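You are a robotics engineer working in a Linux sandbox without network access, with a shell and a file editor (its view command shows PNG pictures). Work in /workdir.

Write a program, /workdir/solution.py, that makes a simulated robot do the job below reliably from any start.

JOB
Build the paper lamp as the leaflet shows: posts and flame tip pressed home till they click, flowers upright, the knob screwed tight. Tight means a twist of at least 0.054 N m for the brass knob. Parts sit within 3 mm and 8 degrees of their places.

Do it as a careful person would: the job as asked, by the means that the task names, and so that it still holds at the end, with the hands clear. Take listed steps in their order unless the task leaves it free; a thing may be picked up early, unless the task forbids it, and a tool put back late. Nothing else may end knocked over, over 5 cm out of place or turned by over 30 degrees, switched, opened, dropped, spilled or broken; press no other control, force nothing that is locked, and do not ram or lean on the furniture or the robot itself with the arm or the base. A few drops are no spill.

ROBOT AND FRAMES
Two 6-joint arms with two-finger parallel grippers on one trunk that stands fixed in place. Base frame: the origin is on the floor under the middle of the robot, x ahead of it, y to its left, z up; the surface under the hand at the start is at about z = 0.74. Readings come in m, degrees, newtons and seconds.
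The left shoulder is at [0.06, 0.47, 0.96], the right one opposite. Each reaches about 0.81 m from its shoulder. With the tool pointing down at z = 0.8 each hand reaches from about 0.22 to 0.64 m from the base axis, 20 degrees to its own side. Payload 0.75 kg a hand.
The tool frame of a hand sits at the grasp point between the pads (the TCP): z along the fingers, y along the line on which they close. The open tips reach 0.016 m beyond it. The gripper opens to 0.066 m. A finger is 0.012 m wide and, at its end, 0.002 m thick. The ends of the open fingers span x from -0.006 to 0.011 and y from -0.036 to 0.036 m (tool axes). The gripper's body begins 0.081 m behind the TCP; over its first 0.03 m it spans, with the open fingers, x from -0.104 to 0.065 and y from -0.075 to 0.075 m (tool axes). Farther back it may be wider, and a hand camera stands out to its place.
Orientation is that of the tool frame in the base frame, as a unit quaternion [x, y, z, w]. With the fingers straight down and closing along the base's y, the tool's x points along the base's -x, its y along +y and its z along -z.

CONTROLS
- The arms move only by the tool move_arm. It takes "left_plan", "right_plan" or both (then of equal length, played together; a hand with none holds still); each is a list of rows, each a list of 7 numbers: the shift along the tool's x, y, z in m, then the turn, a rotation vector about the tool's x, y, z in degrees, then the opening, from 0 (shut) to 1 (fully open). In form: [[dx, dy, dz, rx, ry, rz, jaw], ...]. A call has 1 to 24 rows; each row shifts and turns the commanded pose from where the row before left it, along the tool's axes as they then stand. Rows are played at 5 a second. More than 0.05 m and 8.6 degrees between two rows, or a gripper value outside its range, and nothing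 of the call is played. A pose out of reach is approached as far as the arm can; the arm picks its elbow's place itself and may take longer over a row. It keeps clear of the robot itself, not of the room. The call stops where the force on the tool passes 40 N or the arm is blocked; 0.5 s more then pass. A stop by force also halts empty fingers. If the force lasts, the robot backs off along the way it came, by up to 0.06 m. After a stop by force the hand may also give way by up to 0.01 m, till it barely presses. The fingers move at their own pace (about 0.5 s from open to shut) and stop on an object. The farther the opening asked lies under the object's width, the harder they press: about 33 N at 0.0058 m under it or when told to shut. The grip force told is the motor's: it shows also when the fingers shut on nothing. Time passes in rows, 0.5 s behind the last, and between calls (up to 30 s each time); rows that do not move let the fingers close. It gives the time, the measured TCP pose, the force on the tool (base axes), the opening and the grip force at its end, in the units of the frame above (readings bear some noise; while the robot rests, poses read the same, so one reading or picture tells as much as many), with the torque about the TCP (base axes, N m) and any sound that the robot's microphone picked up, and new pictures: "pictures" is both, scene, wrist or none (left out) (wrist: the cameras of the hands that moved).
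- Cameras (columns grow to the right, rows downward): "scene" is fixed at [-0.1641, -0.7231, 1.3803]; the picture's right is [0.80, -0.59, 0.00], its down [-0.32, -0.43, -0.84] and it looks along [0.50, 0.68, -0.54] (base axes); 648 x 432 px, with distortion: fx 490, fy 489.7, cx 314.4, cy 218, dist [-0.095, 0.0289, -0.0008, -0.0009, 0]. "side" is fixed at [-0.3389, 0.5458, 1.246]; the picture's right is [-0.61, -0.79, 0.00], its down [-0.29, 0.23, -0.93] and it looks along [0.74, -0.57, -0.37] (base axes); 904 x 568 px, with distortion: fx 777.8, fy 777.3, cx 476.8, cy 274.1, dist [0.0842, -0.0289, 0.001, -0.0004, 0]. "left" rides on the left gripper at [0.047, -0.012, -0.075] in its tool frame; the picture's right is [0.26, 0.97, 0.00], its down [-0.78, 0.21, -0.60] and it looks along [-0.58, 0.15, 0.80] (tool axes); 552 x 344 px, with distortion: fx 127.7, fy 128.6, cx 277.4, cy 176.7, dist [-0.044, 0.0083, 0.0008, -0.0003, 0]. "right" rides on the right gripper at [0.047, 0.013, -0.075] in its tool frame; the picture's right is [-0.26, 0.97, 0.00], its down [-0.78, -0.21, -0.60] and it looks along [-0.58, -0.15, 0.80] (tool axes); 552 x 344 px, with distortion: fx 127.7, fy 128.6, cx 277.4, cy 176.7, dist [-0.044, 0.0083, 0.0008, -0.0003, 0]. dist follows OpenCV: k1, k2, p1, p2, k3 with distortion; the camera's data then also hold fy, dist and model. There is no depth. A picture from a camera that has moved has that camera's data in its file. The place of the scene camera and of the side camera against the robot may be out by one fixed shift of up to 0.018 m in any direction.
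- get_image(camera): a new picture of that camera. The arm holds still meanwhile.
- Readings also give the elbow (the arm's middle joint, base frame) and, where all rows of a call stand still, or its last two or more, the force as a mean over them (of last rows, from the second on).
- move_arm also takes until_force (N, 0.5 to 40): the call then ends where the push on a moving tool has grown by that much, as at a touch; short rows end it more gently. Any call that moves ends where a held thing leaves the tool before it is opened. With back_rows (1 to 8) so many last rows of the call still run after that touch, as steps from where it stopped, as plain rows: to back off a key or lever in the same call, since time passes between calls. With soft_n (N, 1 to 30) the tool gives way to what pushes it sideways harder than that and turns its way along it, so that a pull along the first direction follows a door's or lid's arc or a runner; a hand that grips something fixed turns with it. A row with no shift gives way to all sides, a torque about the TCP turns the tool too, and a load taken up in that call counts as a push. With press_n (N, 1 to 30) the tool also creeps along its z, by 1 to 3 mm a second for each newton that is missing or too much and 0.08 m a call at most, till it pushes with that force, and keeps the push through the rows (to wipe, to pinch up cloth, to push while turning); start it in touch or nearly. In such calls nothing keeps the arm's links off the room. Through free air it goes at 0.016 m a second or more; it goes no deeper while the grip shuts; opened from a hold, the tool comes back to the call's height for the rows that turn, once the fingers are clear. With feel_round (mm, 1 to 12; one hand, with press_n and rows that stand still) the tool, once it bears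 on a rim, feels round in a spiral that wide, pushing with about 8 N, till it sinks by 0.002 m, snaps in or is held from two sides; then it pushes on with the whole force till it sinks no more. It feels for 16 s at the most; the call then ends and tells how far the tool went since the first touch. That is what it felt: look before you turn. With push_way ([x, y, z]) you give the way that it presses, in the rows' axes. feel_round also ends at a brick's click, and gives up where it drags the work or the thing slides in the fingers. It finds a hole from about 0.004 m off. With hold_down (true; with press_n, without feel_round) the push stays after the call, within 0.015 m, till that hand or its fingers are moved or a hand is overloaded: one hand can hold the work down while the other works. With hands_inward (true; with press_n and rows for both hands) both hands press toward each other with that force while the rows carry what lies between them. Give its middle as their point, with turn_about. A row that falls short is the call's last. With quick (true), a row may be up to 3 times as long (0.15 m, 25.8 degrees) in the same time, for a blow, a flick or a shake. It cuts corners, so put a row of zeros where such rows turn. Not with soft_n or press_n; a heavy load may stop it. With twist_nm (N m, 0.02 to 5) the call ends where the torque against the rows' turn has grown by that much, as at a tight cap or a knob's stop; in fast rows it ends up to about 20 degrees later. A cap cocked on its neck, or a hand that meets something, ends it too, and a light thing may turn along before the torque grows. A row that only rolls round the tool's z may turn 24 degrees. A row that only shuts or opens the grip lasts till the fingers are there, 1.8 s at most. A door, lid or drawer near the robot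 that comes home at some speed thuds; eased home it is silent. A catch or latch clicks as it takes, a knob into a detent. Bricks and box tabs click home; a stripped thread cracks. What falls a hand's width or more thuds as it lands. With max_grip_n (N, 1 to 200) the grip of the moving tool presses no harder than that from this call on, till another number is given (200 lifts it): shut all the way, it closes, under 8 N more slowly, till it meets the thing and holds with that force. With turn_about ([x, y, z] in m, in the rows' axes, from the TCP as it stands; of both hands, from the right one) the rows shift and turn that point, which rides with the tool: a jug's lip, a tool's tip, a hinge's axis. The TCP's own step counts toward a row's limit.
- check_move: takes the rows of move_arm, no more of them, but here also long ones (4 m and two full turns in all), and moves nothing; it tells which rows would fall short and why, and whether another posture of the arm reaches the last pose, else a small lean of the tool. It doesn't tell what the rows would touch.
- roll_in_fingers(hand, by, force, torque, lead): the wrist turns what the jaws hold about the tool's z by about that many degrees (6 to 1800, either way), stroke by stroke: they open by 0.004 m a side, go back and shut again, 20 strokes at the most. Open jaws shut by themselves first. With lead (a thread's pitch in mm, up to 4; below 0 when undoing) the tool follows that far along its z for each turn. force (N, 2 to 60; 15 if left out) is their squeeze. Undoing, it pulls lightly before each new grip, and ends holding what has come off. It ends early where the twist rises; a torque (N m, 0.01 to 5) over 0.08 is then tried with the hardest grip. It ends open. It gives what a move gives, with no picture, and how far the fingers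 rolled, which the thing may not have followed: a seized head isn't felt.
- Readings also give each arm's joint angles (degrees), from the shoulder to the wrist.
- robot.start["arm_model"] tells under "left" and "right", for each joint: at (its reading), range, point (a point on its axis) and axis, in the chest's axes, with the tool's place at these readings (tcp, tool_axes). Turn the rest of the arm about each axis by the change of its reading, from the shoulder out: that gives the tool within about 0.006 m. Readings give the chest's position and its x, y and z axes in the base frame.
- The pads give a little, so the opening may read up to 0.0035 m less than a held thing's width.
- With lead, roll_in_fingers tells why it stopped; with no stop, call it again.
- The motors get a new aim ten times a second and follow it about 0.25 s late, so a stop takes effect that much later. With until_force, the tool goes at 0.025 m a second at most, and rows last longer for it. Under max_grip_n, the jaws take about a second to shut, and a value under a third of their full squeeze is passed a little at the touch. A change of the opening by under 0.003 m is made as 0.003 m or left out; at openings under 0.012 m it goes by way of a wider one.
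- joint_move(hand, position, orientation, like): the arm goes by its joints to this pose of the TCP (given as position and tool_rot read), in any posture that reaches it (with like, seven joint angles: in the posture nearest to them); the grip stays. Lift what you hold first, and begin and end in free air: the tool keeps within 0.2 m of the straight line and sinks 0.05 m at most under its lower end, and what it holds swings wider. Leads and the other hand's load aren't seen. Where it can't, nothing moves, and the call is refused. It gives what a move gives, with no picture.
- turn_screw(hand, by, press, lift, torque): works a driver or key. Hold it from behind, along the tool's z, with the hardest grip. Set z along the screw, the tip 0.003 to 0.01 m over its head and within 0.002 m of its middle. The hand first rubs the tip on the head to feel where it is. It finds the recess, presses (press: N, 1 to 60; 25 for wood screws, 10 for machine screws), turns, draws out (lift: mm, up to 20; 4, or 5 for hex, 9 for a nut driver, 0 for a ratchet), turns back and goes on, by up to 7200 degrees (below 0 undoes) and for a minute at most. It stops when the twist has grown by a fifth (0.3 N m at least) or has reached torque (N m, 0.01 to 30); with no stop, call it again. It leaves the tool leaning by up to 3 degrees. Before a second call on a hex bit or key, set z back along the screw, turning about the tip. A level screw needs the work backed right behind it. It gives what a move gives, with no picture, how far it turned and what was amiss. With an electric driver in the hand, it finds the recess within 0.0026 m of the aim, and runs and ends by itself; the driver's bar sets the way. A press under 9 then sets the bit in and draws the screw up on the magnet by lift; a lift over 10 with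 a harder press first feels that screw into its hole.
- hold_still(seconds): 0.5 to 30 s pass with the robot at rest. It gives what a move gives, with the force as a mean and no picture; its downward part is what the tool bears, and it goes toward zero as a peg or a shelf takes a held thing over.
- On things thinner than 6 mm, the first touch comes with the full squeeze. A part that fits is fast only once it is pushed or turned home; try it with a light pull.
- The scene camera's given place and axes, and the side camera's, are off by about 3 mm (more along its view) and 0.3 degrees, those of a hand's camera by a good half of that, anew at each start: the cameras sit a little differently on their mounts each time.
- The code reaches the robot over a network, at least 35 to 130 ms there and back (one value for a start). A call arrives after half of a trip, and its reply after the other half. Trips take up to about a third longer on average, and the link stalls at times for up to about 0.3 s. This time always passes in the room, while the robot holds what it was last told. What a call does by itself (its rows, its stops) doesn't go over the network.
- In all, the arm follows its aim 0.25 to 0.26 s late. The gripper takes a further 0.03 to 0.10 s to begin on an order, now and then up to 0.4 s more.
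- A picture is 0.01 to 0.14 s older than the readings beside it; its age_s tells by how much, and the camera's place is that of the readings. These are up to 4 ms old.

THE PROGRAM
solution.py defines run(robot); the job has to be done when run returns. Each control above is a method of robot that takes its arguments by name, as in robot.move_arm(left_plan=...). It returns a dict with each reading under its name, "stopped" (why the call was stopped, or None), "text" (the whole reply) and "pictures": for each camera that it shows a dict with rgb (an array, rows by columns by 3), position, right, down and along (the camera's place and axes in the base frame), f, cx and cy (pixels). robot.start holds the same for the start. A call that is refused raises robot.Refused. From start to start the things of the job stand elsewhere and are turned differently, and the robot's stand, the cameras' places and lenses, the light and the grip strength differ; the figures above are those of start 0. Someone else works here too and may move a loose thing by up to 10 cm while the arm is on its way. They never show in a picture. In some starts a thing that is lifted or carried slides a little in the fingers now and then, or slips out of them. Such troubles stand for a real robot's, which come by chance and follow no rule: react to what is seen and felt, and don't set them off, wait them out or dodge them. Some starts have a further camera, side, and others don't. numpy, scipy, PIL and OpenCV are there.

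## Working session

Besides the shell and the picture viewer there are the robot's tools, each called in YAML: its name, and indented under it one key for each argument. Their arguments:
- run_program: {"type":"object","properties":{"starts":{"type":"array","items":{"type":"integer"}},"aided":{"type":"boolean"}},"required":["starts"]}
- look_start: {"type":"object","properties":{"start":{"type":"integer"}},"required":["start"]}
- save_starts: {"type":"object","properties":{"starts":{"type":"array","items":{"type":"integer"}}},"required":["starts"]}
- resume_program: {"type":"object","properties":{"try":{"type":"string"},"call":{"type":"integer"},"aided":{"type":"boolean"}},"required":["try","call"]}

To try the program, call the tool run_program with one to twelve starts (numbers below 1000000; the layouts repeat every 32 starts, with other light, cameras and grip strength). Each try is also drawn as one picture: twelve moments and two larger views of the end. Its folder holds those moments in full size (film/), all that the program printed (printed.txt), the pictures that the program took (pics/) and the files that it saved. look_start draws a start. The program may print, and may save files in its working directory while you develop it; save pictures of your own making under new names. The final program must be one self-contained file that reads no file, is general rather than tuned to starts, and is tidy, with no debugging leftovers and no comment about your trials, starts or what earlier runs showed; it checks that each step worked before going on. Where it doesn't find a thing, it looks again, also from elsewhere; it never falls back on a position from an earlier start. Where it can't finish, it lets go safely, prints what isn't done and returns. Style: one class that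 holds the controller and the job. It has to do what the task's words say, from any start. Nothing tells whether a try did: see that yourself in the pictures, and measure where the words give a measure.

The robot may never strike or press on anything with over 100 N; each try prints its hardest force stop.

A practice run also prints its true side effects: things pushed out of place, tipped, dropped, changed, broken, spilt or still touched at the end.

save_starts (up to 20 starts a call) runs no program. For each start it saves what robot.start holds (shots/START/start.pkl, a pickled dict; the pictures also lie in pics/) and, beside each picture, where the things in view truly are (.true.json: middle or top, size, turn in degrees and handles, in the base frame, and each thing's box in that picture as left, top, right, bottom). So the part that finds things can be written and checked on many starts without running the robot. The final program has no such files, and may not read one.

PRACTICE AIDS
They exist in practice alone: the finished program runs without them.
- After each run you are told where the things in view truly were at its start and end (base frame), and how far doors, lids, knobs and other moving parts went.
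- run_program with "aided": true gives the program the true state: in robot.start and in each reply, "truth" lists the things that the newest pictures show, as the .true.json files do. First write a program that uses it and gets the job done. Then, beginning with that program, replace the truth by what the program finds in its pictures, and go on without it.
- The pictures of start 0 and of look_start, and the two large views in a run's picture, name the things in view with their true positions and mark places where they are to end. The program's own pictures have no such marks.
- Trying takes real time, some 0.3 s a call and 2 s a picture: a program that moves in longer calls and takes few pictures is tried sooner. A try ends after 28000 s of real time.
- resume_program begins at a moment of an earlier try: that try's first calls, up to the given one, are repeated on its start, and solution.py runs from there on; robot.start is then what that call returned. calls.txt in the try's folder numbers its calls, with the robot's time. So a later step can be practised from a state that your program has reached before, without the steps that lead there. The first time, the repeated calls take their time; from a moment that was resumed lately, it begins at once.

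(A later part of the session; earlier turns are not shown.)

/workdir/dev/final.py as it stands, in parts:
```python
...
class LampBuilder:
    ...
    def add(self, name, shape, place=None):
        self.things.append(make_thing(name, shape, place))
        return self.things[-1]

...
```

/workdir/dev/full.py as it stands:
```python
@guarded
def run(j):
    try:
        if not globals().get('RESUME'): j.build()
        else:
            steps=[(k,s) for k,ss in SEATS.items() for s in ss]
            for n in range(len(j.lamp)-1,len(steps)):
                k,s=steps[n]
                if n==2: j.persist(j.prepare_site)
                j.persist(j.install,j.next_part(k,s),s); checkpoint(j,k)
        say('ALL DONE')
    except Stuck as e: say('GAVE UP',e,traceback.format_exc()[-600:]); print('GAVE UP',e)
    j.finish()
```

```bash
cd /workdir && sed -n 1420,1830p dev/final.py
```

```text
        self.glide(arm, tool, 0.008)
        self.settle(arm, tool, 0.0015, 3, (0, 0, 0.012))
        self.set_opening(arm, 0.0)
        if not way.width - 0.0045 < arm.width < way.width + 0.003 or arm.width < 0.0004:
            self.let_go(arm)
            raise Stuck("the fingers did not get hold of the %s" % thing.name)
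        thing.pose = thing.pose @ stance.spin
        grip = inverse(self.tool(arm)) @ thing.pose
        grip[1, 3] -= apply(grip, apply(stance.grasp, (0.004, 0, 0.012)))[1]
        arm.held, arm.grip, arm.taken, arm.gauge, arm.awry = thing, grip, grip, arm.width, False
        self.expect_load(arm)

    @staticmethod
    def expect_load(arm):
        slope = jacobian(arm.side, arm.q, SHOULDER[arm.side]) @ (jacobian(arm.side, arm.q)[2] / STIFFNESS)
        arm.doubt = arm.doubt + np.outer(slope, slope) * 0.5 ** 2

    def rise(self, arm, height):
        self.glide(arm, shifted(self.tool(arm), Z * height), 0.012)

    def relax(self, arm):
        self.follow(arm, [arm.q], free=False)

    def let_go(self, arm):
        """Opens the fingers and draws them back as far as the arm reaches."""
        self.relax(arm)
        arm.held = None
        self.set_opening(arm, arm.way.opening, max_grip_n=200)
        self.expect_load(arm)
        path = (self.solve(arm, self.tool(arm) @ pose(-Z * back)) for back in (0.01, 0.02, 0.03, 0.04))
        self.follow(arm, list(itertools.takewhile(lambda q: q is not None, path)))

    def see_slide(self, arm, view):
        """Measures how far the held part has slid and swung between the pads, in a view of the other hand's camera."""
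        tool, fits = self.tool(arm), []
        pads, freedom = apply(tool, PADS), leeway((0.003, 0, 0.003), (0, 3), 0, tool[:3, :3])
        for swing in (0, 10, -10, 20, -20, 30, -30, 40, -40):
            guess = tool @ pose(PADS, turn(Y * rad(swing))) @ pose(-PADS) @ arm.taken
            fits.append(fit_edges([view], [copy_at(arm.held, guess)], freedom, pads))
            if fits[-1].quality > 0.8:
                break
        best = max(fits, key=lambda fit: fit.quality * fit.count)
        if best.quality > 0.62 and abs(unit(view.pose[:3, 3] - middle_of(arm.held)) @ tool[:3, 1]) > 0.4:
            arm.taken = inverse(tool) @ best.pose

    def see_grip(self, arm, views):
        """Measures how the held part sits in the fingers: as it was taken, unless it has clearly slid."""
        thing, tool = arm.held, self.tool(arm)
        thing.pose, pads = tool @ arm.taken, apply(tool, PADS)
        slack = len(views)
        near = fit_edges(views, [thing], slack * leeway((0.0004, 0.0003, 0.0004), (0.4, 0.6), 0.4, tool[:3, :3]), pads)
        wide = near if near.quality > 0.75 else fit_edges(
            views, [thing], leeway((0.003, 0.0005, 0.003), (1, 4), 1, tool[:3, :3]), pads)
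        slid = wide.quality > max(0.5, near.quality + 0.22)
        fit = wide if slid else near
        arm.grip = inverse(tool) @ fit.pose if fit.quality > 0.35 else arm.taken
        arm.taken = arm.grip if slid or len(views) > 1 else arm.taken
        self.carry_along(arm)
        return fit

    def lift_clear(self, arm):
        for _ in range(8):
            if self.clearance(arm, [arm.q])[0] < 0.008:
                self.rise(arm, 0.02)

    def pick_up(self, thing, stance):
        self.make_room(stance.arm)
        self.take(thing, stance)
        self.rise(stance.arm, stance.way.lift)
        if self.gap_round(thing, thing.pose, self.lamp) < 0.003:
            self.lift_clear(stance.arm)
        self.see_grip(stance.arm, [self.look(stance.arm)])

    def show(self, giver):
        """Holds a part upright in front of the robot, where the other hand's camera sees how it sits in the fingers."""
        thing, taker = giver.held, self.other(giver)
        meeting = pose(giver.errors[12:] + [0.27, 0, 0.94], turn(Z * MIRROR[giver.side] * np.pi / 2))
        self.park(taker)
        self.travel(giver, self.through(giver, [meeting @ inverse(giver.grip)])[0])
        views = [self.look(giver)]
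        self.set_opening(taker, FULL_OPENING)
        views += filter(None, [self.inspect(taker, apply(thing.pose, Z * 0.09), 0.15, (), thing.pose[:3, 1])])
        if len(views) > 1:
            self.see_slide(giver, views[1])
        self.see_grip(giver, views)

    def hand_over(self, giver, choices):
        """The other hand takes the part from the far side, with the first of these ways and holds that has room."""
        thing, taker, spin = giver.held, self.other(giver), pose((0, 0, 0), turn(Z * np.pi))
        self.show(giver)
        stances, giver.held = [], None
        try:
            for way, grasp in choices:
                path = [self.solve(taker, thing.pose @ spin @ grasp @ pose(-Z * back)) for back in (0, 0.02, 0.04)]
                if all(q is not None for q in path) and self.clearance(taker, path, way.opening, [thing]).min() > 0.002:
                    stances.append(Record(arm=taker, way=way, spin=spin, grasp=grasp, path=path))
            freedom = leeway((0.0007, 0.003, 0.0007), (1, 0.3), 2, thing.pose[:3, :3])
            self.take(thing, self.best(stances, thing), freedom, apply(self.tool(giver), PADS))
        finally:
            giver.held = None if taker.held else thing
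        self.let_go(giver)
        self.park(giver)
        self.see_grip(taker, [self.look(taker)])

    def relay(self, thing, route):
        """Moves a part to another place on the mat."""
        self.pick_up(thing, route.take)
        self.put_down(route.take.arm, route.goal @ route.place.spin)
        self.find(thing)

    def ways_out(self, thing):
        """Straight slides that take a part past all else to where it can be gripped, the shortest first."""
        others = [self.board, *self.things]
        for length, angle in itertools.product((0.04, 0.08, 0.12), rad(np.arange(0, 360, 15))):
            move = length * np.array([np.cos(angle), np.sin(angle), 0])
            gaps = [self.gap_round(thing, shifted(thing.pose, move * part), others) for part in np.linspace(0, 1, 9)]
            on_mat = (np.abs(middle_of(thing)[:2] + move[:2] - MAT_MIDDLE) < MAT_HALF - 0.02).all()
            if on_mat and min(gaps) > min(gaps[0], 0.003) - 0.001 and gaps[-1] > 0.02:
                yield move

    def raking(self, thing, move):
        """The easiest way to draw a part along a move, or None: the shut fingertips behind it, else a fork on its far end."""
        way, found = unit(move), []
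        extent = ((middle_of(thing) - apply(thing.pose, thing.shape.skin)) @ way).max()
        spots = [(0.008, 0.004, 0.0), (0.024, 0.004, 0.0), (0.014, 0.009, 0.0)]
        spots += [(beyond, 0.007, 0.006) for beyond in (0.012, 0.007, 0.002, -0.003, -0.008)]
        for beyond, height, opening in spots:
            tips = np.append((middle_of(thing) - way * (extent + beyond))[:2], MAT_Z + height)
            beside = tips + np.outer([0, 0.002, -0.002, 0.004, -0.004], np.cross(Z, way))
            tips = beside[np.minimum(distance(BOARD, beside), 0.0125).argmax()]
            for arm, azimuth, tilt, roll in itertools.product(self.arms, range(-90, 91, 6), range(0, 61, 3 if opening else 6),
                                                              (0, -15, 15)):
                tool = tool_pose(tips, azimuth, tilt) @ pose((0, 0, 0), turn(Z * rad(roll))) @ pose([-0.009, 0, -0.016])
                tools = [shifted(tool, (move + way * max(0, beyond)) * part) for part in np.linspace(0, 1, 13)]
                path = self.easy_path(arm, [shifted(tool, Z * 0.025), *tools[::2]])
                if path:
                    gap = min(self.clearance(arm, path[:1 if opening else 2], opening, alone=True).min(),
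                              self.clearance(arm, path, opening, [thing], alone=True).min())
                    if gap > 0:
                        cost = (tilt + abs(roll)) / 200 - 200 * min(gap, 0.003)
                        found.append(Record(cost=cost, arm=arm, start=path[0], tools=tools, opening=opening))
            if found:
                return min(found, key=lambda each: each.cost)
        return None

    def rake(self, thing):
        """Draws a part out of a spot where no fingers fit round it; where they bear on it, they do so lightly."""
        moves = ((move, self.raking(thing, move)) for move in itertools.islice(self.ways_out(thing), 8))
        move, stroke = self.best(list(itertools.islice((each for each in moves if each[1]), 1)), thing)
        arm, tools = stroke.arm, stroke.tools
        self.make_room(arm)
        self.set_opening(arm, stroke.opening)
        self.travel(arm, stroke.start)
        self.look(arm)
        self.settle(arm, shifted(tools[0], Z * 0.02), 0.0012)
        for tool in tools[:1] * 5 + tools[1:]:
            self.glide(arm, shifted(tool, Z * max(0, self.tool(arm)[2, 3] - tool[2, 3] - 0.004)), 0.003, free=False)
        thing.pose, thing.sure = shifted(thing.pose, move), False
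        self.rise(arm, 0.04)
        self.set_opening(arm, FULL_OPENING / 2)
        self.find(thing)

    def put_aside(self, arm):
        """Sets the held part down at the nearest free place that the hand can get to; a pane goes back into the rack."""
        thing = arm.held
        slots = [slot for slot in SLOTS if self.gap_round(thing, slot, self.things) > 0.01]
        for place in [*slots, *self.free_places(thing, [np.eye(3)])] if kind_of(thing) == "pane" else self.free_places(thing):
            stance = self.stance(arm, thing, arm.way, place, inverse(arm.grip), arm.way.lift)
            if stance:
                return self.put_down(arm, place @ stance.spin)
        raise Stuck("there is no place to put the %s down" % thing.name)

    def put_down(self, arm, place):
        """Sets the held part down gently."""
        self.travel(arm, self.through(arm, [shifted(place, Z * arm.way.lift) @ inverse(arm.grip)])[0])
        self.see_grip(arm, [self.look(arm)])
        self.glide(arm, shifted(place, Z * 0.008) @ inverse(arm.grip), 0.008)
        self.creep(arm, [shifted(place, Z * height) @ inverse(arm.grip) for height in np.linspace(0.008, -0.002, 5)], False)
        self.let_go(arm)

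    # Putting parts into the lamp.

    def see_lamp(self, views, shift=0.0015, count=None):
        """Measures where the lamp stands, by all of its parts or by so many of them."""
        def fit(shift):
            found = fit_edges(views, self.lamp[:count], leeway((shift, shift, 0.0004), 0.15, 500 * shift))
            return found

        base = self.lamp[0]
        self.move_lamp(pose([*base.pose[:2, 3], MAT_Z], turn(Z * heading(base.pose))))
        best = fit(shift)
        if best.quality < 0.5 and shift < 0.006:
            best, shift = fit(0.006), 0.006
        base.sure = best.quality > 0.45
        if not base.sure:
            raise Stuck("the lamp is not where it was")
        self.move_lamp(best.pose)
        if shift > 0.004:
            self.move_lamp(fit(0.001).pose)

    def move_lamp(self, place):
        for thing in self.lamp:
            thing.pose = place @ thing.seat

    def offset(self, arm, seat):
        """How far the held part's origin is from its seat."""
        return arm.held.pose[:3, 3] - (self.lamp[0].pose @ seat)[:3, 3]

    def over(self, arm, seat, height, aside=(0, 0), lean=(0, 0, 0)):
        """The tool pose that has the held part this far over its seat, leaning by a rotation vector."""
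        return twisted(self.lamp[0].pose @ seat, np.r_[aside, height, lean]) @ inverse(arm.grip)

    def sight(self, arm, watched=False):
        """Measures the lamp and the held part, also through the other hand's camera where that watches."""
        views = [self.look(each) for each in (arm, self.other(arm))[:1 + watched]]
        self.see_lamp(views[-1:])
        if watched:
            own = fit_edges(views[:1], self.lamp, leeway((0.0015, 0.0015, 0.0004), 0.15, 0.75))
            self.move_lamp(own.pose if own.quality > 0.5 else self.lamp[0].pose)
            fit = fit_edges(views[1:], self.lamp, leeway(0.001, 0.2, 0.2), arm.held.pose[:3, 3])
            views[1].pose = inverse(fit.motion) @ views[1].pose if fit.quality > 0.4 else views[1].pose
            self.see_slide(arm, views[1])
        self.see_grip(arm, views)
        if norm(twist_between(arm.planned, arm.grip)[3:]) > rad(16):
            raise Stuck("the %s has swung round in the fingers" % arm.held.name)

    def height(self, arm, seat):
        return self.offset(arm, seat)[2]

    def lower(self, arm, seat, top, bottom, aside, lean, free):
        """Lowers the held part over its seat, from one height to another."""
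        heights = np.linspace(top, bottom, int((top - bottom) / 0.002) + 2)
        self.creep(arm, [self.over(arm, seat, height, aside, lean) for height in heights], free)

    def watch(self, arm, seat):
        """Brings the other hand's camera to where it sees the held part from the side; False where it has no room."""
        watcher, way = self.other(arm), arm.way
        lowest = self.through(arm, [self.over(arm, seat, way.rim - 0.005)])[0]
        point = apply(self.lamp[0].pose @ seat, Z * way.shown)
        self.set_opening(watcher, FULL_OPENING)
        for q in self.viewpoints(watcher, point, 0.12, (), self.tool(arm)[:3, 1]):
            if self.clearance(watcher, [q], beside=lowest)[0] > 0.02:
                self.travel(watcher, q)
                return True
        return False

    def enter(self, arm, seat, watched=False):
        """Finds the mouth of the seat: leaning, the part dips its lowest corner in, slides home and is righted."""
        way, outward = arm.way, (self.lamp[0].pose @ seat)[:3, 3] - SHOULDER[arm.side] - arm.errors[12:]
        corners = [self.lamp[0].pose[:3, :3] @ unit(np.array([*corner, 0])) for corner in CORNERS]
        toward = max(corners, key=lambda corner: corner @ outward - sum(
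            self.solve(arm, self.over(arm, seat, height, lean=np.cross(Z, corner) * rad(way.lean + 2))) is None
            for height in (0, way.rim + 0.012)))
        lean, clear, misses, aim = np.cross(Z, toward) * rad(way.lean), way.rim + 0.005, [], np.zeros(2)
        for attempt in range(14):
            aside = self.random.normal(size=2) * min(attempt, 4) * 0.0003 - toward[:2] * way.lead
            self.lower(arm, seat, clear + 0.004, clear, aside, lean, True)
            self.sight(arm, watched)
            if norm(self.offset(arm, seat) - [*aside, clear]) > 0.005:
                continue
            self.lower(arm, seat, clear, way.rim - 0.003, aside + aim, lean, False)
            aim = np.clip(aim - 0.4 * (self.offset(arm, seat)[:2] - aside), -0.0012, 0.0012)
            for force in (0, 1, 2, 3):
                if not way.inside < self.height(arm, seat) < way.rim + 0.003:
                    break
                goal = self.over(arm, seat, way.rim - 0.004, aside + 1.6 * toward[:2] * way.lead, lean)
                self.glide(arm, goal, 0.002, push=force * (toward * way.lead * 400 - Z))
            if way.lean and self.height(arm, seat) < way.rim - 0.0005:
                self.glide(arm, self.over(arm, seat, way.inside - 0.0035), 0.002, push=-Z * 2.0)
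            self.sight(arm, watched)
            error = np.clip(np.median(misses) - way.rim, 0, 0.002) if misses else 0.0
            misses.append(self.height(arm, seat))
            if misses[-1] - error < way.inside or arm.held.clicked or self.caught(arm, seat):
                return
            self.rise(arm, misses[-1] + 0.008 - self.height(arm, seat))
        arm.awry = not watched
        raise Stuck("the %s does not find its seat" % arm.held.name)

    def plug(self, arm, seat):
        """Sets the flame on its peg: there it gives under a light push, or else takes the candle along when lifted."""
        way, upright = arm.way, np.zeros(3)
        self.lower(arm, seat, way.rim + 0.009, way.rim + 0.005, (0, 0), upright, True)
        for attempt in range(8):
            self.sight(arm)
            aside = self.random.normal(size=2) * min(attempt, 3) * 0.0003
            self.lower(arm, seat, way.rim + 0.004, way.rim - 0.002, aside, upright, False)
            heights = [self.height(arm, seat)]
            for force in (4, 7, 9):
                self.push_down(arm, self.over(arm, seat, 0, aside), force)
                heights.append(self.height(arm, seat))
                if heights[-1] < way.inside or min(max(heights), way.rim) - heights[-1] > 0.0009 or arm.held.clicked:
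                    return
            if self.caught(arm, seat):
                return
        arm.awry = True
        raise Stuck("the flame does not find its peg")

    def caught(self, arm, seat):
        """Lifts the flame or the knob a little; True, and it is let down again, where the part under it comes along."""
        lift, start, under = TRIAL_LIFT.get(kind_of(arm.held)), self.height(arm, seat), self.lamp[-1]
        if lift is None or norm(self.offset(arm, seat)) > arm.way.rim + 0.005:
            return False
        for extra in (0, 0.001, 0.002):
            if self.height(arm, seat) < start + lift:
                self.glide(arm, self.over(arm, seat, start + lift + extra), 0.002, free=False)
        view = self.look(arm)
        fits = [fit_edges([view], [copy_at(under, shifted(under.pose, Z * height))], leeway((0.001, 0.001, 0.0015), 2, 0),
                          arm.held.pose[:3, 3]) for height in (0, 0.004, 0.008)]
        risen = max(fits, key=lambda fit: fit.quality).pose[2, 3] - under.pose[2, 3]
        if risen < 0.001 + lift / 4 and not arm.held.clicked:
            return False
        self.glide(arm, self.over(arm, seat, arm.way.rest), 0.002, free=False)
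        return True

    def pane_over(self, arm, seat, corner, tilt, swing=0.0):
        """The tool pose that has a pane's near lower corner this far from its groove's mouth, the far one tilted up."""
        place = pose(PANE_CORNERS[0] + corner + Z * HANDLING["pane"].rim, turn(Z * rad(swing)) @ turn(-Y * rad(tilt)))
        return self.lamp[0].pose @ seat @ place @ pose(-PANE_CORNERS[0]) @ inverse(arm.grip)

    def pane_corners(self, arm, seat):
        """How far the held pane's lower corners are from the mouths of their grooves."""
        corners = apply(inverse(self.lamp[0].pose @ seat) @ arm.held.pose, PANE_CORNERS)
        return corners - PANE_CORNERS - Z * HANDLING["pane"].rim

    def hover(self, arm, seat, watched):
        """Holds the tilted pane over its near groove; True where the cameras then show it there."""
        self.creep(arm, [self.pane_over(arm, seat, Z * height, 5) for height in np.linspace(0.021, 0.015, 4)])
        self.sight(arm, watched)
        return norm(self.pane_corners(arm, seat)[0] - Z * 0.015) < 0.004

    def thread_near_corner(self, arm, seat, aim, spread):
        """Dips the tilted pane's near corner into its groove, and mends the aim; True where it sinks in."""
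        wanted = np.array([0.0006, self.random.normal() * spread, 0.0])
        heights = np.linspace(0.013, -0.003, 8)
        self.creep(arm, [self.pane_over(arm, seat, wanted + aim + Z * height, 5) for height in heights], False)
        near = self.pane_corners(arm, seat)[0]
        aim[:2] = np.clip(aim - 0.3 * (near - wanted), -0.0012, 0.0012)[:2]
        return near[2] < -0.0012

    def thread_far_corner(self, arm, seat):
        """Levels the pane about its near corner; True where the far one has sunk into its groove as well."""
        for attempt in range(6):
            swing = self.random.normal() * min(attempt, 3) * 0.15
            self.glide(arm, self.pane_over(arm, seat, [0.0005, 0, -0.005], 5, swing), 0.003, free=False)
            if self.pane_corners(arm, seat)[0, 2] > -0.0025:
                return False
            tools = [self.pane_over(arm, seat, [-0.0005, 0, -0.005], tilt, swing) for tilt in np.linspace(5, 1, 6)]
            self.creep(arm, tools, False)
            if self.pane_corners(arm, seat)[1, 2] < -0.0018:
                return True
        return False

    def seen_in_grooves(self, arm, seat, count, watched):
        """Whether the cameras show so many of the pane's lower corners in their grooves."""
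        self.sight(arm, watched)
        corners = self.pane_corners(arm, seat)[:count]
        return (np.abs(corners[:, :2]) < 0.0024).all() and (corners[:, 2] < -0.001).all()

    def thread(self, arm, seat, watched):
        """Threads a pane into both grooves."""
        aim = np.zeros(3)
        for attempt in range(20):
            if (self.hover(arm, seat, watched) and self.thread_near_corner(arm, seat, aim, min(attempt, 4) * 0.00015)
                    and self.seen_in_grooves(arm, seat, 1, watched)
                    and self.thread_far_corner(arm, seat) and self.seen_in_grooves(arm, seat, 2, watched)):
                return
            self.glide(arm, shifted(self.tool(arm), Z * (0.021 - self.pane_corners(arm, seat)[:, 2].min())), 0.005, free=False)
        raise Stuck("the pane does not find its grooves")

    def let_down(self, arm, seat):
        """Lets a pane down its grooves, as far as the hand has room."""
        way = arm.way
        heights = np.arange(0.001, way.free + 0.001, 0.002)
        path = self.through(arm, [self.over(arm, seat, height) for height in heights])
        last = min(heights[self.clearance(arm, path, way.opening, [arm.held]) > 0.002], default=way.free)
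        for height in (0.12, 0.102, 0.07, 0.035, last):
            self.glide(arm, self.over(arm, seat, height), 0.005, free=False)
            if self.height(arm, seat) > height + 0.006:
                raise Stuck("the pane jams in its grooves")

    def push_down(self, arm, goal, force):
        """Pushes with a force from where the hand is, straight over a tool pose."""
        self.follow(arm, self.through(arm, [shifted(goal, Z * (self.tool(arm)[2, 3] - goal[2, 3]))]), push=-Z * force)

    def press(self, arm, goal, least, travel):
        """Pushes down toward a tool pose, ever harder, until it clicks or the hand slides off."""
        for force in range(least, 32, 3):
            self.push_down(arm, goal, force)
            miss = self.tool(arm)[:3, 3] - goal[:3, 3]
            if arm.held.clicked or miss[2] < -travel or norm(miss[:2]) > travel:
                break
        self.relax(arm)

    def held_stance(self, arm, seat):
        """The stance in which an arm can put its part in as it holds it, or None."""
        way = HANDLING[kind_of(arm.held)]
        place, grasp = shifted(self.lamp[0].pose @ seat, Z * way.free), inverse(arm.grip)
        if arm.way is not way or arm.awry or distance(arm.held.shape, apply(grasp, PADS)) > 0.002:
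            return None
        return self.stance(arm, arm.held, way, place, grasp, way.rim + 0.02 - way.free)

    def home(self, thing):
        """The seat that a part is nearest to, turned about the upright as the part is."""
        place = inverse(self.lamp[0].pose) @ thing.pose
        seat = min(SEATS[kind_of(thing)], key=lambda each: norm(each[:3, 3] - place[:3, 3]))
        return pose(seat[:3, 3], turn(Z * heading(place)))

    def sits(self, arm, thing):
        """Looks at a built-in part from several sides; False, and the part loose again, where it is not in its place.

        A post or the flame may still stand proud, and the flame may lean on its peg: pressing mends that.
```

```bash
cd /workdir && sed -n 1830,2241p dev/final.py
```

```text
        A post or the flame may still stand proud, and the flame may lean on its peg: pressing mends that.
        """
        kind, views = kind_of(thing), [self.look(arm)]
        seat, proud = (self.home(thing), HANDLING[kind].rest) if kind in PRESSING else (thing.seat, 0)
        spin, under = 2 * (len(HANDLING[kind].spins) < 5), [part is thing for part in self.lamp].index(True)
        for attempt in range(3):
            top = apply(self.lamp[0].pose @ seat, Z * thing.shape.high[2])
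            views += filter(None, [self.inspect(arm, top, 0.13, views, thing.pose[:3, 1])])
            self.see_lamp(views[-2:], count=under)
            place = self.lamp[0].pose @ shifted(seat, Z * proud / 2)
            fit = fit_edges(views[-2:], [copy_at(thing, place)], leeway((0.001, 0.001, 0.004), 2, spin), middle_of(thing))
            for angle in range(6 * (fit.quality < 0.75)):
                guess = twisted(place, np.r_[0, 0, 0.003, rad(18) * np.cos(angle), rad(18) * np.sin(angle), 0])
                askew = fit_edges(views[-2:], [copy_at(thing, guess)], leeway(0.003, 8, spin), middle_of(thing))
                fit = askew if askew.quality > fit.quality + 0.08 and askew.count > fit.count else fit
            off = twist_between(self.lamp[0].pose @ seat, fit.pose)
            lean = rad(22 if kind == "flame" and attempt else 6)
            if fit.quality > 0.5 and norm(off[:2]) < 0.003 and off[2] < 0.0028 + proud and norm(off[3:]) < lean:
                seen = inverse(self.lamp[0].pose) @ fit.pose
                thing.seat = seen if kind == "flame" else shifted(seat, Z * np.clip(off[2], 0, proud))
                self.move_lamp(self.lamp[0].pose)
                return True
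        del self.lamp[under:]
        thing.pose, thing.sure = fit.pose, fit.quality > 0.6
        return False

    def adopt(self, thing, seat):
        """From now on the part moves with the lamp."""
        thing.seat = seat
        self.lamp.append(thing)
        self.move_lamp(self.lamp[0].pose)

    def put_in(self, stance, seat):
        """Puts the held part into its seat and lets go of it."""
        arm, way, seat = stance.arm, stance.way, seat @ stance.spin
        thing, kind = arm.held, kind_of(arm.held)
        self.make_room(arm)
        self.travel(arm, stance.path[0])
        arm.planned = arm.grip
        self.sight(arm)
        watched = kind in PASSING and self.watch(arm, seat)
        if watched:
            self.sight(arm, True)
        if kind == "pane":
            self.thread(arm, seat, watched)
            self.make_room(arm)
            self.let_down(arm, seat)
        elif kind == "flame":
            self.plug(arm, seat)
        else:
            self.enter(arm, seat, watched)
            self.make_room(arm)
            self.glide(arm, self.over(arm, seat, way.rest - 0.001), 0.003, push=-Z * 1.0)
        if kind in PRESSING and not thing.clicked:
            self.press(arm, self.over(arm, seat, 0), *((10, 0.0025) if kind == "flame" else (4, 0.0035)))
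        if kind == "knob":
            self.start_thread(arm)
            seat = shifted(seat, Z * way.rest)
        self.adopt(thing, seat)
        self.let_go(arm)
        self.move_lamp(self.lamp[0].pose)

    def press_on_top(self, thing, shun=None):
        """Pushes a post or the flame home from its top, where the fingers cannot slide; gives the arm that did it."""
        stances = self.stances(thing, PRESSING[kind_of(thing)], thing.pose, 0.01)
        stance = self.best(sorted(stances, key=lambda each: each.cost + 2 * (each.arm is shun)), thing)
        arm, seat = stance.arm, self.home(thing)
        self.make_room(arm)
        lean = 3 if kind_of(thing) == "flame" else 1.2
        self.take(thing, stance, leeway((0.0005, 0.0005, 0.0007), lean, 0.5), thing.pose[:3, 3])
        self.press(arm, self.over(arm, seat @ stance.spin, 0), 4, 0.012)
        thing.seat = seat
        self.let_go(arm)
        self.move_lamp(self.lamp[0].pose)
        return arm

    def press_home(self, thing):
        """Presses a part till it clicks, from either side; without a click it has to be seen to be home."""
        arm = None
        for _ in range(4):
            if not thing.clicked:
                arm = self.press_on_top(thing, arm)
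                self.check_seat(arm, thing)
        off = twist_between(self.home(thing), thing.seat)
        if not thing.clicked and (off[2] > 0.0015 or norm(off[3:]) > rad(6)):
            raise Stuck("the %s does not click home" % thing.name)

    def drag_lamp(self, goal):
        """Slides the base over the mat by the candle in its ring."""
        base, candle, flame = self.lamp
        way, move = HANDLING["candle"], np.append(goal - base.pose[:2, 3], 0)
        ends = [(stance, self.solve(stance.arm, shifted(candle.pose @ stance.spin @ stance.grasp @ pose(-Z * 0.04), move)))
                for stance in self.stances(candle, way, candle.pose, 0.01)]
        stance = self.best([stance for stance, q in ends if q is not None and self.comfort(q) > 5
                            and self.clearance(stance.arm, [q], way.opening, self.lamp, alone=True)[0] > 0.01], candle)
        arm = stance.arm
        self.make_room(arm)
        self.take(candle, stance)
        seat, start, arm.planned = candle.seat @ stance.spin, shifted(self.tool(arm), -base.pose[:3, 3] * [1, 1, 0]), arm.grip
        self.lamp, flame.pose = [base], None
        try:
            for _ in range(16):
                move, before = np.append(goal - base.pose[:2, 3], 0), candle.pose[:3, 3]
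                if norm(self.offset(arm, seat)) > 0.005:
                    self.rise(arm, 0.012)
                    self.enter(arm, seat)
                    self.glide(arm, self.over(arm, seat, -0.001), 0.003, push=-Z * 1.0)
                elif norm(move) < 0.005:
                    break
                else:
                    step = unit(move) * min(norm(move) + 0.002, 0.02)
                    self.glide(arm, shifted(start, base.pose[:3, 3] * [1, 1, 0] + step), 0.003, push=2.5 * unit(move) - 3 * Z)
                    self.move_lamp(shifted(base.pose, (candle.pose[:3, 3] - before) * [1, 1, 0]))
                self.see_lamp([self.look(arm)], 0.003)
        finally:
            self.lamp = [base, candle, flame]
            self.move_lamp(base.pose)
        self.let_go(arm)
        self.see_lamp([self.look(arm)])

    # Screwing the knob on.

    def sweep(self, arm, knob, place, grasp):
        """The turns about the knob's axis, clockwise in order, through which an arm can carry a hold on it."""
        turns = [np.eye(4)]
        for sign in (1, -1):
            last = self.solve(arm, place @ grasp)
            for angle in range(10, 81, 10):
                each = pose((0, 0, 0), turn(Z * sign * rad(angle)))
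                q = self.solve(arm, place @ each @ grasp)
                if (q is None or last is None or self.comfort(q) < 8 or np.abs(q - last).max() > rad(35)
                        or self.clearance(arm, [q], HANDLING["knob"].opening, [knob], alone=True)[0] < 0.002):
                    break
                turns, last = [each, *turns] if sign > 0 else [*turns, each], q
        return turns

    def stroke(self, arm, tools, axis):
        """Turns the gripped knob, pressing lightly; gives the twist at the end, as read and from the wrist's lag."""
        self.follow(arm, self.through(arm, tools), push=-Z * 1.5)
        lever = self.tool(arm)[:3, 3] - axis
        moment = self.reply[arm.side + "_moment"] + np.cross(lever, self.reply[arm.side + "_contact_force"])
        return moment[2], twist_between(tools[-1], self.tool(arm))[5] * STIFFNESS[5]

    def start_thread(self, arm):
        place, grasp = arm.held.pose, inverse(arm.grip)
        tools = [place @ each @ grasp for each in self.sweep(arm, arm.held, place, grasp) if heading(each) <= 0]
        self.stroke(arm, tools, place[:3, 3])

    def see_knob(self, arm, knob):
        """Measures the lamp, and how far the knob still stands over the lid."""
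        view = self.look(arm)
        self.see_lamp([view])
        fit = fit_edges([view], [knob], leeway((0.0002, 0.0002, 0.0007), 0, 0))
        if fit.quality > 0.45:
            knob.seat = shifted(knob.seat, Z * (fit.pose[2, 3] - knob.pose[2, 3]))
            self.move_lamp(self.lamp[0].pose)
        return knob.seat[2, 3] - SEATS["knob"][0][2, 3]

    def tighten(self, knob):
        """Screws the knob down stroke by stroke; the grip is so light that it slips before the lamp turns along."""
        way = HANDLING["knob"]
        choices = [(stance, self.sweep(stance.arm, knob, knob.pose @ stance.spin, stance.grasp))
                   for stance in self.stances(knob, way, knob.pose, 0.01)]
        stance, turns = self.best(sorted(choices, key=lambda each: each[0].cost + 20 / len(each[1])), knob)
        arm, twists, step = stance.arm, self.twists, PITCH * (len(turns) - 1) / 36
        self.make_room(arm)
        arm.way = way
        self.set_opening(arm, way.opening)
        self.travel(arm, stance.path[2])
        self.see_knob(arm, knob)
        self.glide(arm, knob.pose @ stance.spin @ stance.grasp, 0.008)
        done, seated = len(turns) - sum(heading(each) < 0 for each in turns), 0
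        for _ in range(int(0.011 / max(step, 1e-4))):
            gap = self.see_knob(arm, knob)
            tools = [knob.pose @ stance.spin @ each @ stance.grasp for each in turns]
            self.follow(arm, self.through(arm, tools[:done][::-1]))
            self.settle(arm, tools[0], 0.0012, 3)
            seated += gap < 0.0012
            self.set_opening(arm, 0.0, max_grip_n=SCREWING_GRIP + min(max(seated - 6, 0), 6))
            if abs(arm.width - way.width) > 0.004:
                raise Stuck("the fingers did not get hold of the knob")
            twists.append(self.stroke(arm, tools, knob.pose[:3, 3]))
            self.relax(arm)
            self.set_opening(arm, way.opening, max_grip_n=200)
            knob.seat, done = shifted(knob.seat, -Z * min(step, max(gap, 0))), len(turns)
            if len(twists) > 6 and gap < 0.0018:
                read, felt = (twists[-3:] - np.median(twists[:int(len(twists) * 0.6)], axis=0)).T
                if read[1:].mean() > TIGHT and felt[1:].min() > 1.6 * TIGHT and felt.mean() > 1.9 * TIGHT:
                    print("The knob is tight, with about %.2f N m." % felt[1:].mean())
                    return self.let_go(arm)
        raise Stuck("the knob does not get tight")

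    # The job.

    def add(self, name, shape, place=None):
        self.things.append(make_thing(name, shape, place))
        return self.things[-1]

    def built_in(self, thing):
        return any(thing is part for part in self.lamp)

    def loose(self, kind):
        return [thing for thing in self.things if kind_of(thing) == kind and not self.built_in(thing)]

    def take_stock(self):
        """Calibrates both arms while they look over the board, and finds the parts."""
        self.find_board()
        base = self.add("base", BASE, pose(Z * MAT_Z))
        base.seat, base.sure, self.lamp = np.eye(4), True, [base]
        for count, (slot, bed) in enumerate(zip(SLOTS, BEDS), 1):
            self.add("pane %d" % count, PANE, slot).sure = True
            self.add("post %d" % count, POST, bed).sure = True
        views = []
        for arm in (self.right, self.left):
            self.park(self.other(arm))
            views += self.calibrate(arm, SURVEY[arm.side])
        for name, shape in (("lid", LID), ("candle", CANDLE), ("flame", FLAME), ("knob", KNOB)):
            thing = self.add(name, shape)
            for fit in sightings(views, thing)[:1]:
                thing.pose = fit.pose
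                for view in views:
                    view.blockers.append(make_thing(name, shape, fit.pose, 0.002))
        with contextlib.suppress(Stuck):
            self.see_lamp(views, 0.003)

    def site_cost(self, site):
        """How hard the rest of the lamp would be to build at a site."""
        place, cost = pose([*site, MAT_Z]), 0.0
        for kind, feeder in (("post", self.right), ("pane", self.left), ("lid", self.right)):
            way, thing = HANDLING[kind], self.loose(kind)[0]
            for seat in SEATS[kind]:
                stances = self.stances(thing, way, shifted(place @ seat, Z * way.free), way.rim + 0.02 - way.free, self.lamp)
                cost += min([each.cost ** 2 + (each.arm is not feeder) * (0.4 if kind in PASSING else 9) for each in stances],
                            default=20)
        return cost

    def choose_site(self):
        """Where the lamp is best built: where it stands, unless the arms reach it badly there."""
        here = self.lamp[0].pose[:2, 3]
        sites = [here] + [np.array([x, y]) for x in (0, -0.045, -0.086) for y in (-0.033, 0, 0.033)]
        costs = [self.site_cost(site) + 2 * (site is not here) + 15 * norm(site - here) for site in sites]
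        return sites[int(np.argmin(costs))]

    def prepare_site(self):
        """Draws the base within easy reach, and sees to it that the knob can still be had once the lamp stands."""
        site, base, knob = self.choose_site(), self.lamp[0], self.loose("knob")[0]
        here = base.pose[:2, 3]
        ghosts = [make_thing("lamp", FINISHED, shifted(base.pose, np.append(way * (site - here), 0))) for way in (1, 0.5, 0)]
        self.find(knob)
        for _ in range(3):
            takes = self.takes(knob)
            self.things += ghosts
            try:
                places = self.stances(knob, HANDLING["knob"], ghosts[0].pose @ SEATS["knob"][0], 0.03, ghosts[1:])
                route = self.pair(self.at_rest(knob), places)
                if not places or (route and route.cost < 3 and self.gap_round(knob, knob.pose, ghosts) > 0.022):
                    break
                route = self.stopover(knob, takes, places)
            finally:
                del self.things[-len(ghosts):]
            if route:
                self.relay(knob, route)
            elif not takes:
                self.rake(knob)
        if norm(site - here) > 0.01:
            self.drag_lamp(site)

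    def fetch(self, thing, seat):
        """Picks a part up, after moving it to a handier place where that is needed."""
        if not thing.sure:
            self.find(thing)
        route = self.route(thing, seat)
        for _ in range(3):
            detour = None if route and route.cost < 2.6 else self.stopover(thing, self.takes(thing), self.at_seat(thing, seat))
            if detour and (not route or route.cost > detour.onward + detour.take.cost / 2 + 0.8):
                self.relay(thing, detour)
            elif not route and kind_of(thing) not in PASSING:
                self.rake(thing)
            else:
                break
            route = self.route(thing, seat)
        if not route:
            raise Stuck("the %s is out of reach" % thing.name)
        self.pick_up(thing, route.take)

    def get_ready(self, thing, seat):
        """Gets a part into a hand that can put it in; gives that hand's stance at the seat."""
        kind = kind_of(thing)
        for _ in range(5):
            arm = self.left if self.left.held is thing else self.right
            if arm.held is None:
                self.fetch(thing, seat)
                continue
            stance = self.held_stance(arm, seat)
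            if stance:
                return stance
            if kind in PASSING:
                stances = self.at_seat(thing, seat)
                holds = [(each.way, each.grasp) for each in stances if each.arm is not arm and each.cost < stances[0].cost + 2]
                self.hand_over(arm, holds + [(PASSING[kind], grasp) for _, grasp in PASSING[kind].holds])
            else:
                self.put_aside(arm)
        raise Stuck("the %s cannot be held so that it goes in" % thing.name)

    def install(self, thing, seat):
        """Takes a part from wherever it has got to into its seat, and makes it fast."""
        if self.built_in(thing):
            arm = self.nearest_arm(middle_of(thing))
            self.make_room(arm)
        else:
            stance = self.get_ready(thing, seat)
            arm = stance.arm
            self.put_in(stance, seat)
        self.check_seat(arm, thing)
        if kind_of(thing) in PRESSING:
            self.press_home(thing)
        if kind_of(thing) == "knob":
            self.tighten(thing)

    def check_seat(self, arm, thing):
        if kind_of(thing) == "flame":
            self.secure_candle(arm)
        if not (thing.clicked and kind_of(thing) in PRESSING or self.sits(arm, thing)):
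            raise Stuck("the %s does not sit in its place" % thing.name)

    def secure_candle(self, arm):
        """Puts the candle back into its ring where plugging the flame on has dislodged it."""
        _, candle, flame = self.lamp
        if not self.sits(arm, candle):
            flame.pose = None
            self.persist(self.install, candle, SEATS["candle"][0])
            self.adopt(flame, flame.seat)

    def next_part(self, kind, seat):
        """Of the like parts that are left, the one that is easiest to bring to a seat."""
        parts = self.loose(kind)
        if len(parts) == 1:
            return parts[0]
        routes = [self.route(part, seat) if part.sure else None for part in parts]
        return parts[int(np.argmin([route.cost + 0.1 * k if route else np.inf for k, route in enumerate(routes)]))]

    def withdraw(self, arm):
        """Backs a hand away from what it is close to; one that holds a built-in part lets go first."""
        if self.emptied(arm):
            arm.held = None
        if arm.held is not None and not self.built_in(arm.held) and self.caught(arm, self.home(arm.held)):
            self.adopt(arm.held, shifted(self.home(arm.held), Z * arm.way.rest))
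        if arm.held is not None and not self.built_in(arm.held):
            self.lift_clear(arm)
        elif arm.held is not None or self.clearance(arm, [arm.q])[0] < 0.015:
            self.let_go(arm)
            self.move_lamp(self.lamp[0].pose)

    def persist(self, step, *arguments, tries=6):
        """Does a step, and after a mishap frees the hands, looks again and begins it anew."""
        for attempt in range(tries):
            try:
                if not self.lamp[0].sure:
                    self.find_lamp()
                return step(*arguments)
            except (Stuck, self.robot.Refused) as reason:
                print("Trouble: %s." % reason)
                for arm in self.arms:
                    with contextlib.suppress(Stuck, self.robot.Refused):
                        self.withdraw(arm)
                if attempt == tries - 1:
                    raise Stuck(reason) from None

    def find_lamp(self):
        """Looks for the lamp where it stood, then wherever the base may show."""
        base = self.lamp[0]
        last = base.pose
        for views in self.search(middle_of(base)):
            for guess in [last] + [fit.pose for fit in sightings(views, base)[:2]]:
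                angle = heading(last) + wrap(heading(guess) - heading(last), np.pi / 2)
                self.move_lamp(pose(guess[:3, 3], turn(Z * angle)))
                with contextlib.suppress(Stuck):
                    return self.see_lamp(views, 0.006)
            self.move_lamp(last)
        raise Stuck("the lamp is not to be found")

    def build(self):
        self.take_stock()
        for kind, seats in SEATS.items():
            if kind == "post":
                self.persist(self.prepare_site)
            for seat in seats:
                self.persist(self.install, self.next_part(kind, seat), seat)

    def left_to_do(self):
        steps = [kind for kind, seats in SEATS.items() for _ in seats]
        return [*steps[max(len(self.lamp) - 1, 0):], "tightening the knob"]

    def finish(self):
        """Puts down what is still held and takes both hands away."""
        for arm in self.arms:
            with contextlib.suppress(Stuck, self.robot.Refused):
                if arm.held is not None:
                    self.put_aside(arm)
            with contextlib.suppress(Stuck, self.robot.Refused):
                self.park(arm)


def run(robot):
    builder = LampBuilder(robot)
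    try:
        builder.build()
        print("The lamp is built.")
    except (Stuck, robot.Refused) as reason:
        print("Not finished, because %s. Not done: %s." % (reason, ", ".join(builder.left_to_do())))
    finally:
        builder.finish()
```

```bash
cd /workdir; ls runs | tail -30; grep -l -i "drag" runs/04*/log.txt runs/039*/log.txt
```

```text
034_start46
034_start9
035_start36
036_start36
037_start36
038_start20
038_start21
038_start22
038_start23
038_start24
038_start25
038_start41
039_start21
039_start32
039_start34
039_start37
039_start38
039_start43
039_start44
039_start45
040_start44
041_start38
042_start38
042_start47
042_start48
042_start49
042_start50
042_start52
042_start54
042_start55
runs/042_start38/log.txt
runs/042_start49/log.txt
runs/042_start52/log.txt
runs/042_start54/log.txt
runs/042_start55/log.txt
runs/039_start38/log.txt
runs/039_start44/log.txt
runs/039_start45/log.txt
```

```bash
cd /workdir && python3 - <<'E'
import ast
src=open('dev/final.py').read()
t=ast.parse(src)
# unused locals
for f in ast.walk(t):
    if isinstance(f,(ast.FunctionDef,)):
        st={};ld=set()
        for n in ast.walk(f):
            if isinstance(n,ast.Name):
                if isinstance(n.ctx,ast.Store): st.setdefault(n.id,n.lineno)
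                else: ld.add(n.id)
        for a in f.args.args+f.args.kwonlyargs: st.setdefault(a.arg,f.lineno)
        for k,l in st.items():
            if k not in ld and k not in('_','self'): print('unused local',f.name,k,l)
names=set(n.id for n in ast.walk(t) if isinstance(n,ast.Name) and isinstance(n.ctx,ast.Load))
attrs=set(n.attr for n in ast.walk(t) if isinstance(n,ast.Attribute) and isinstance(n.ctx,ast.Load))
for n in t.body:
    if isinstance(n,ast.FunctionDef) and n.name not in names: print('unused fn',n.name)
    if isinstance(n,ast.Assign):
        for x in ast.walk(n.targets[0]):
            if isinstance(x,ast.Name) and x.id not in names: print('unused const',x.id)
    if isinstance(n,ast.ClassDef):
        for m in n.body:
            if isinstance(m,ast.FunctionDef) and m.name not in attrs: print('unused method',m.name)
for n in ast.walk(t):
    if isinstance(n,ast.Attribute) and isinstance(n.ctx,ast.Store) and n.attr not in attrs: print('unused attr',n.attr,n.lineno)
    if isinstance(n,ast.Call) and isinstance(n.func,ast.Name) and n.func.id in('Record','handling'):
        for k in n.keywords:
            if k.arg and k.arg not in attrs: print('unused field',k.arg,n.lineno)
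print(max(len(l) for l in src.splitlines()))
E
```

```text
unused method __init__
unused fn run
unused attr squeeze 925
133
```

```bash
cd /workdir && grep -n "squeeze" src/*.py dev/hooks.py dev/full.py; grep -n -A4 "def fit(shift)" src/82_insert.py; ls runs/042_start54 runs/042_start54/film; ls runs | head -3; grep -c . runs/042_start54/calls.txt
```

```text
src/60_arm.py:100:            arm.width, arm.squeeze = reply[arm.side + "_width"], reply[arm.side + "_finger_force"]
src/80_handle.py:190:        note("gripped", arm.width, arm.squeeze, 1e3 * twist_between(tool, self.tool(arm))[:3])
src/82_insert.py:428:            note("stroke", len(turns), *twists[-1], arm.squeeze, arm.width)
5:        def fit(shift):
6-            found = fit_edges(views, self.lamp[:count], leeway((shift, shift, 0.0004), 0.15, 500 * shift))
7-            note("lamp", found.quality, found.count, 1e3 * found.pose[:3, 3], deg(heading(found.pose)))
8-            return found
9-
runs/042_start54:
calls.txt
film
film.png
log.txt
moves.pkl
pics
printed.txt
solution.py
state_02.pkl
state_03.pkl
state_04.pkl
state_05.pkl
state_06.pkl
state_07.pkl
state_08.pkl
state_09.pkl
state_10.pkl
state_11.pkl
state_12.pkl
state_13.pkl
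views.pkl

runs/042_start54/film:
00_0s.png
01_38s.png
02_91s.png
03_132s.png
04_191s.png
05_271s.png
06_424s.png
07_584s.png
08_723s.png
09_845s.png
10_1050s.png
11_1164s.png
003_start2
004_start2
005_start14
914
```

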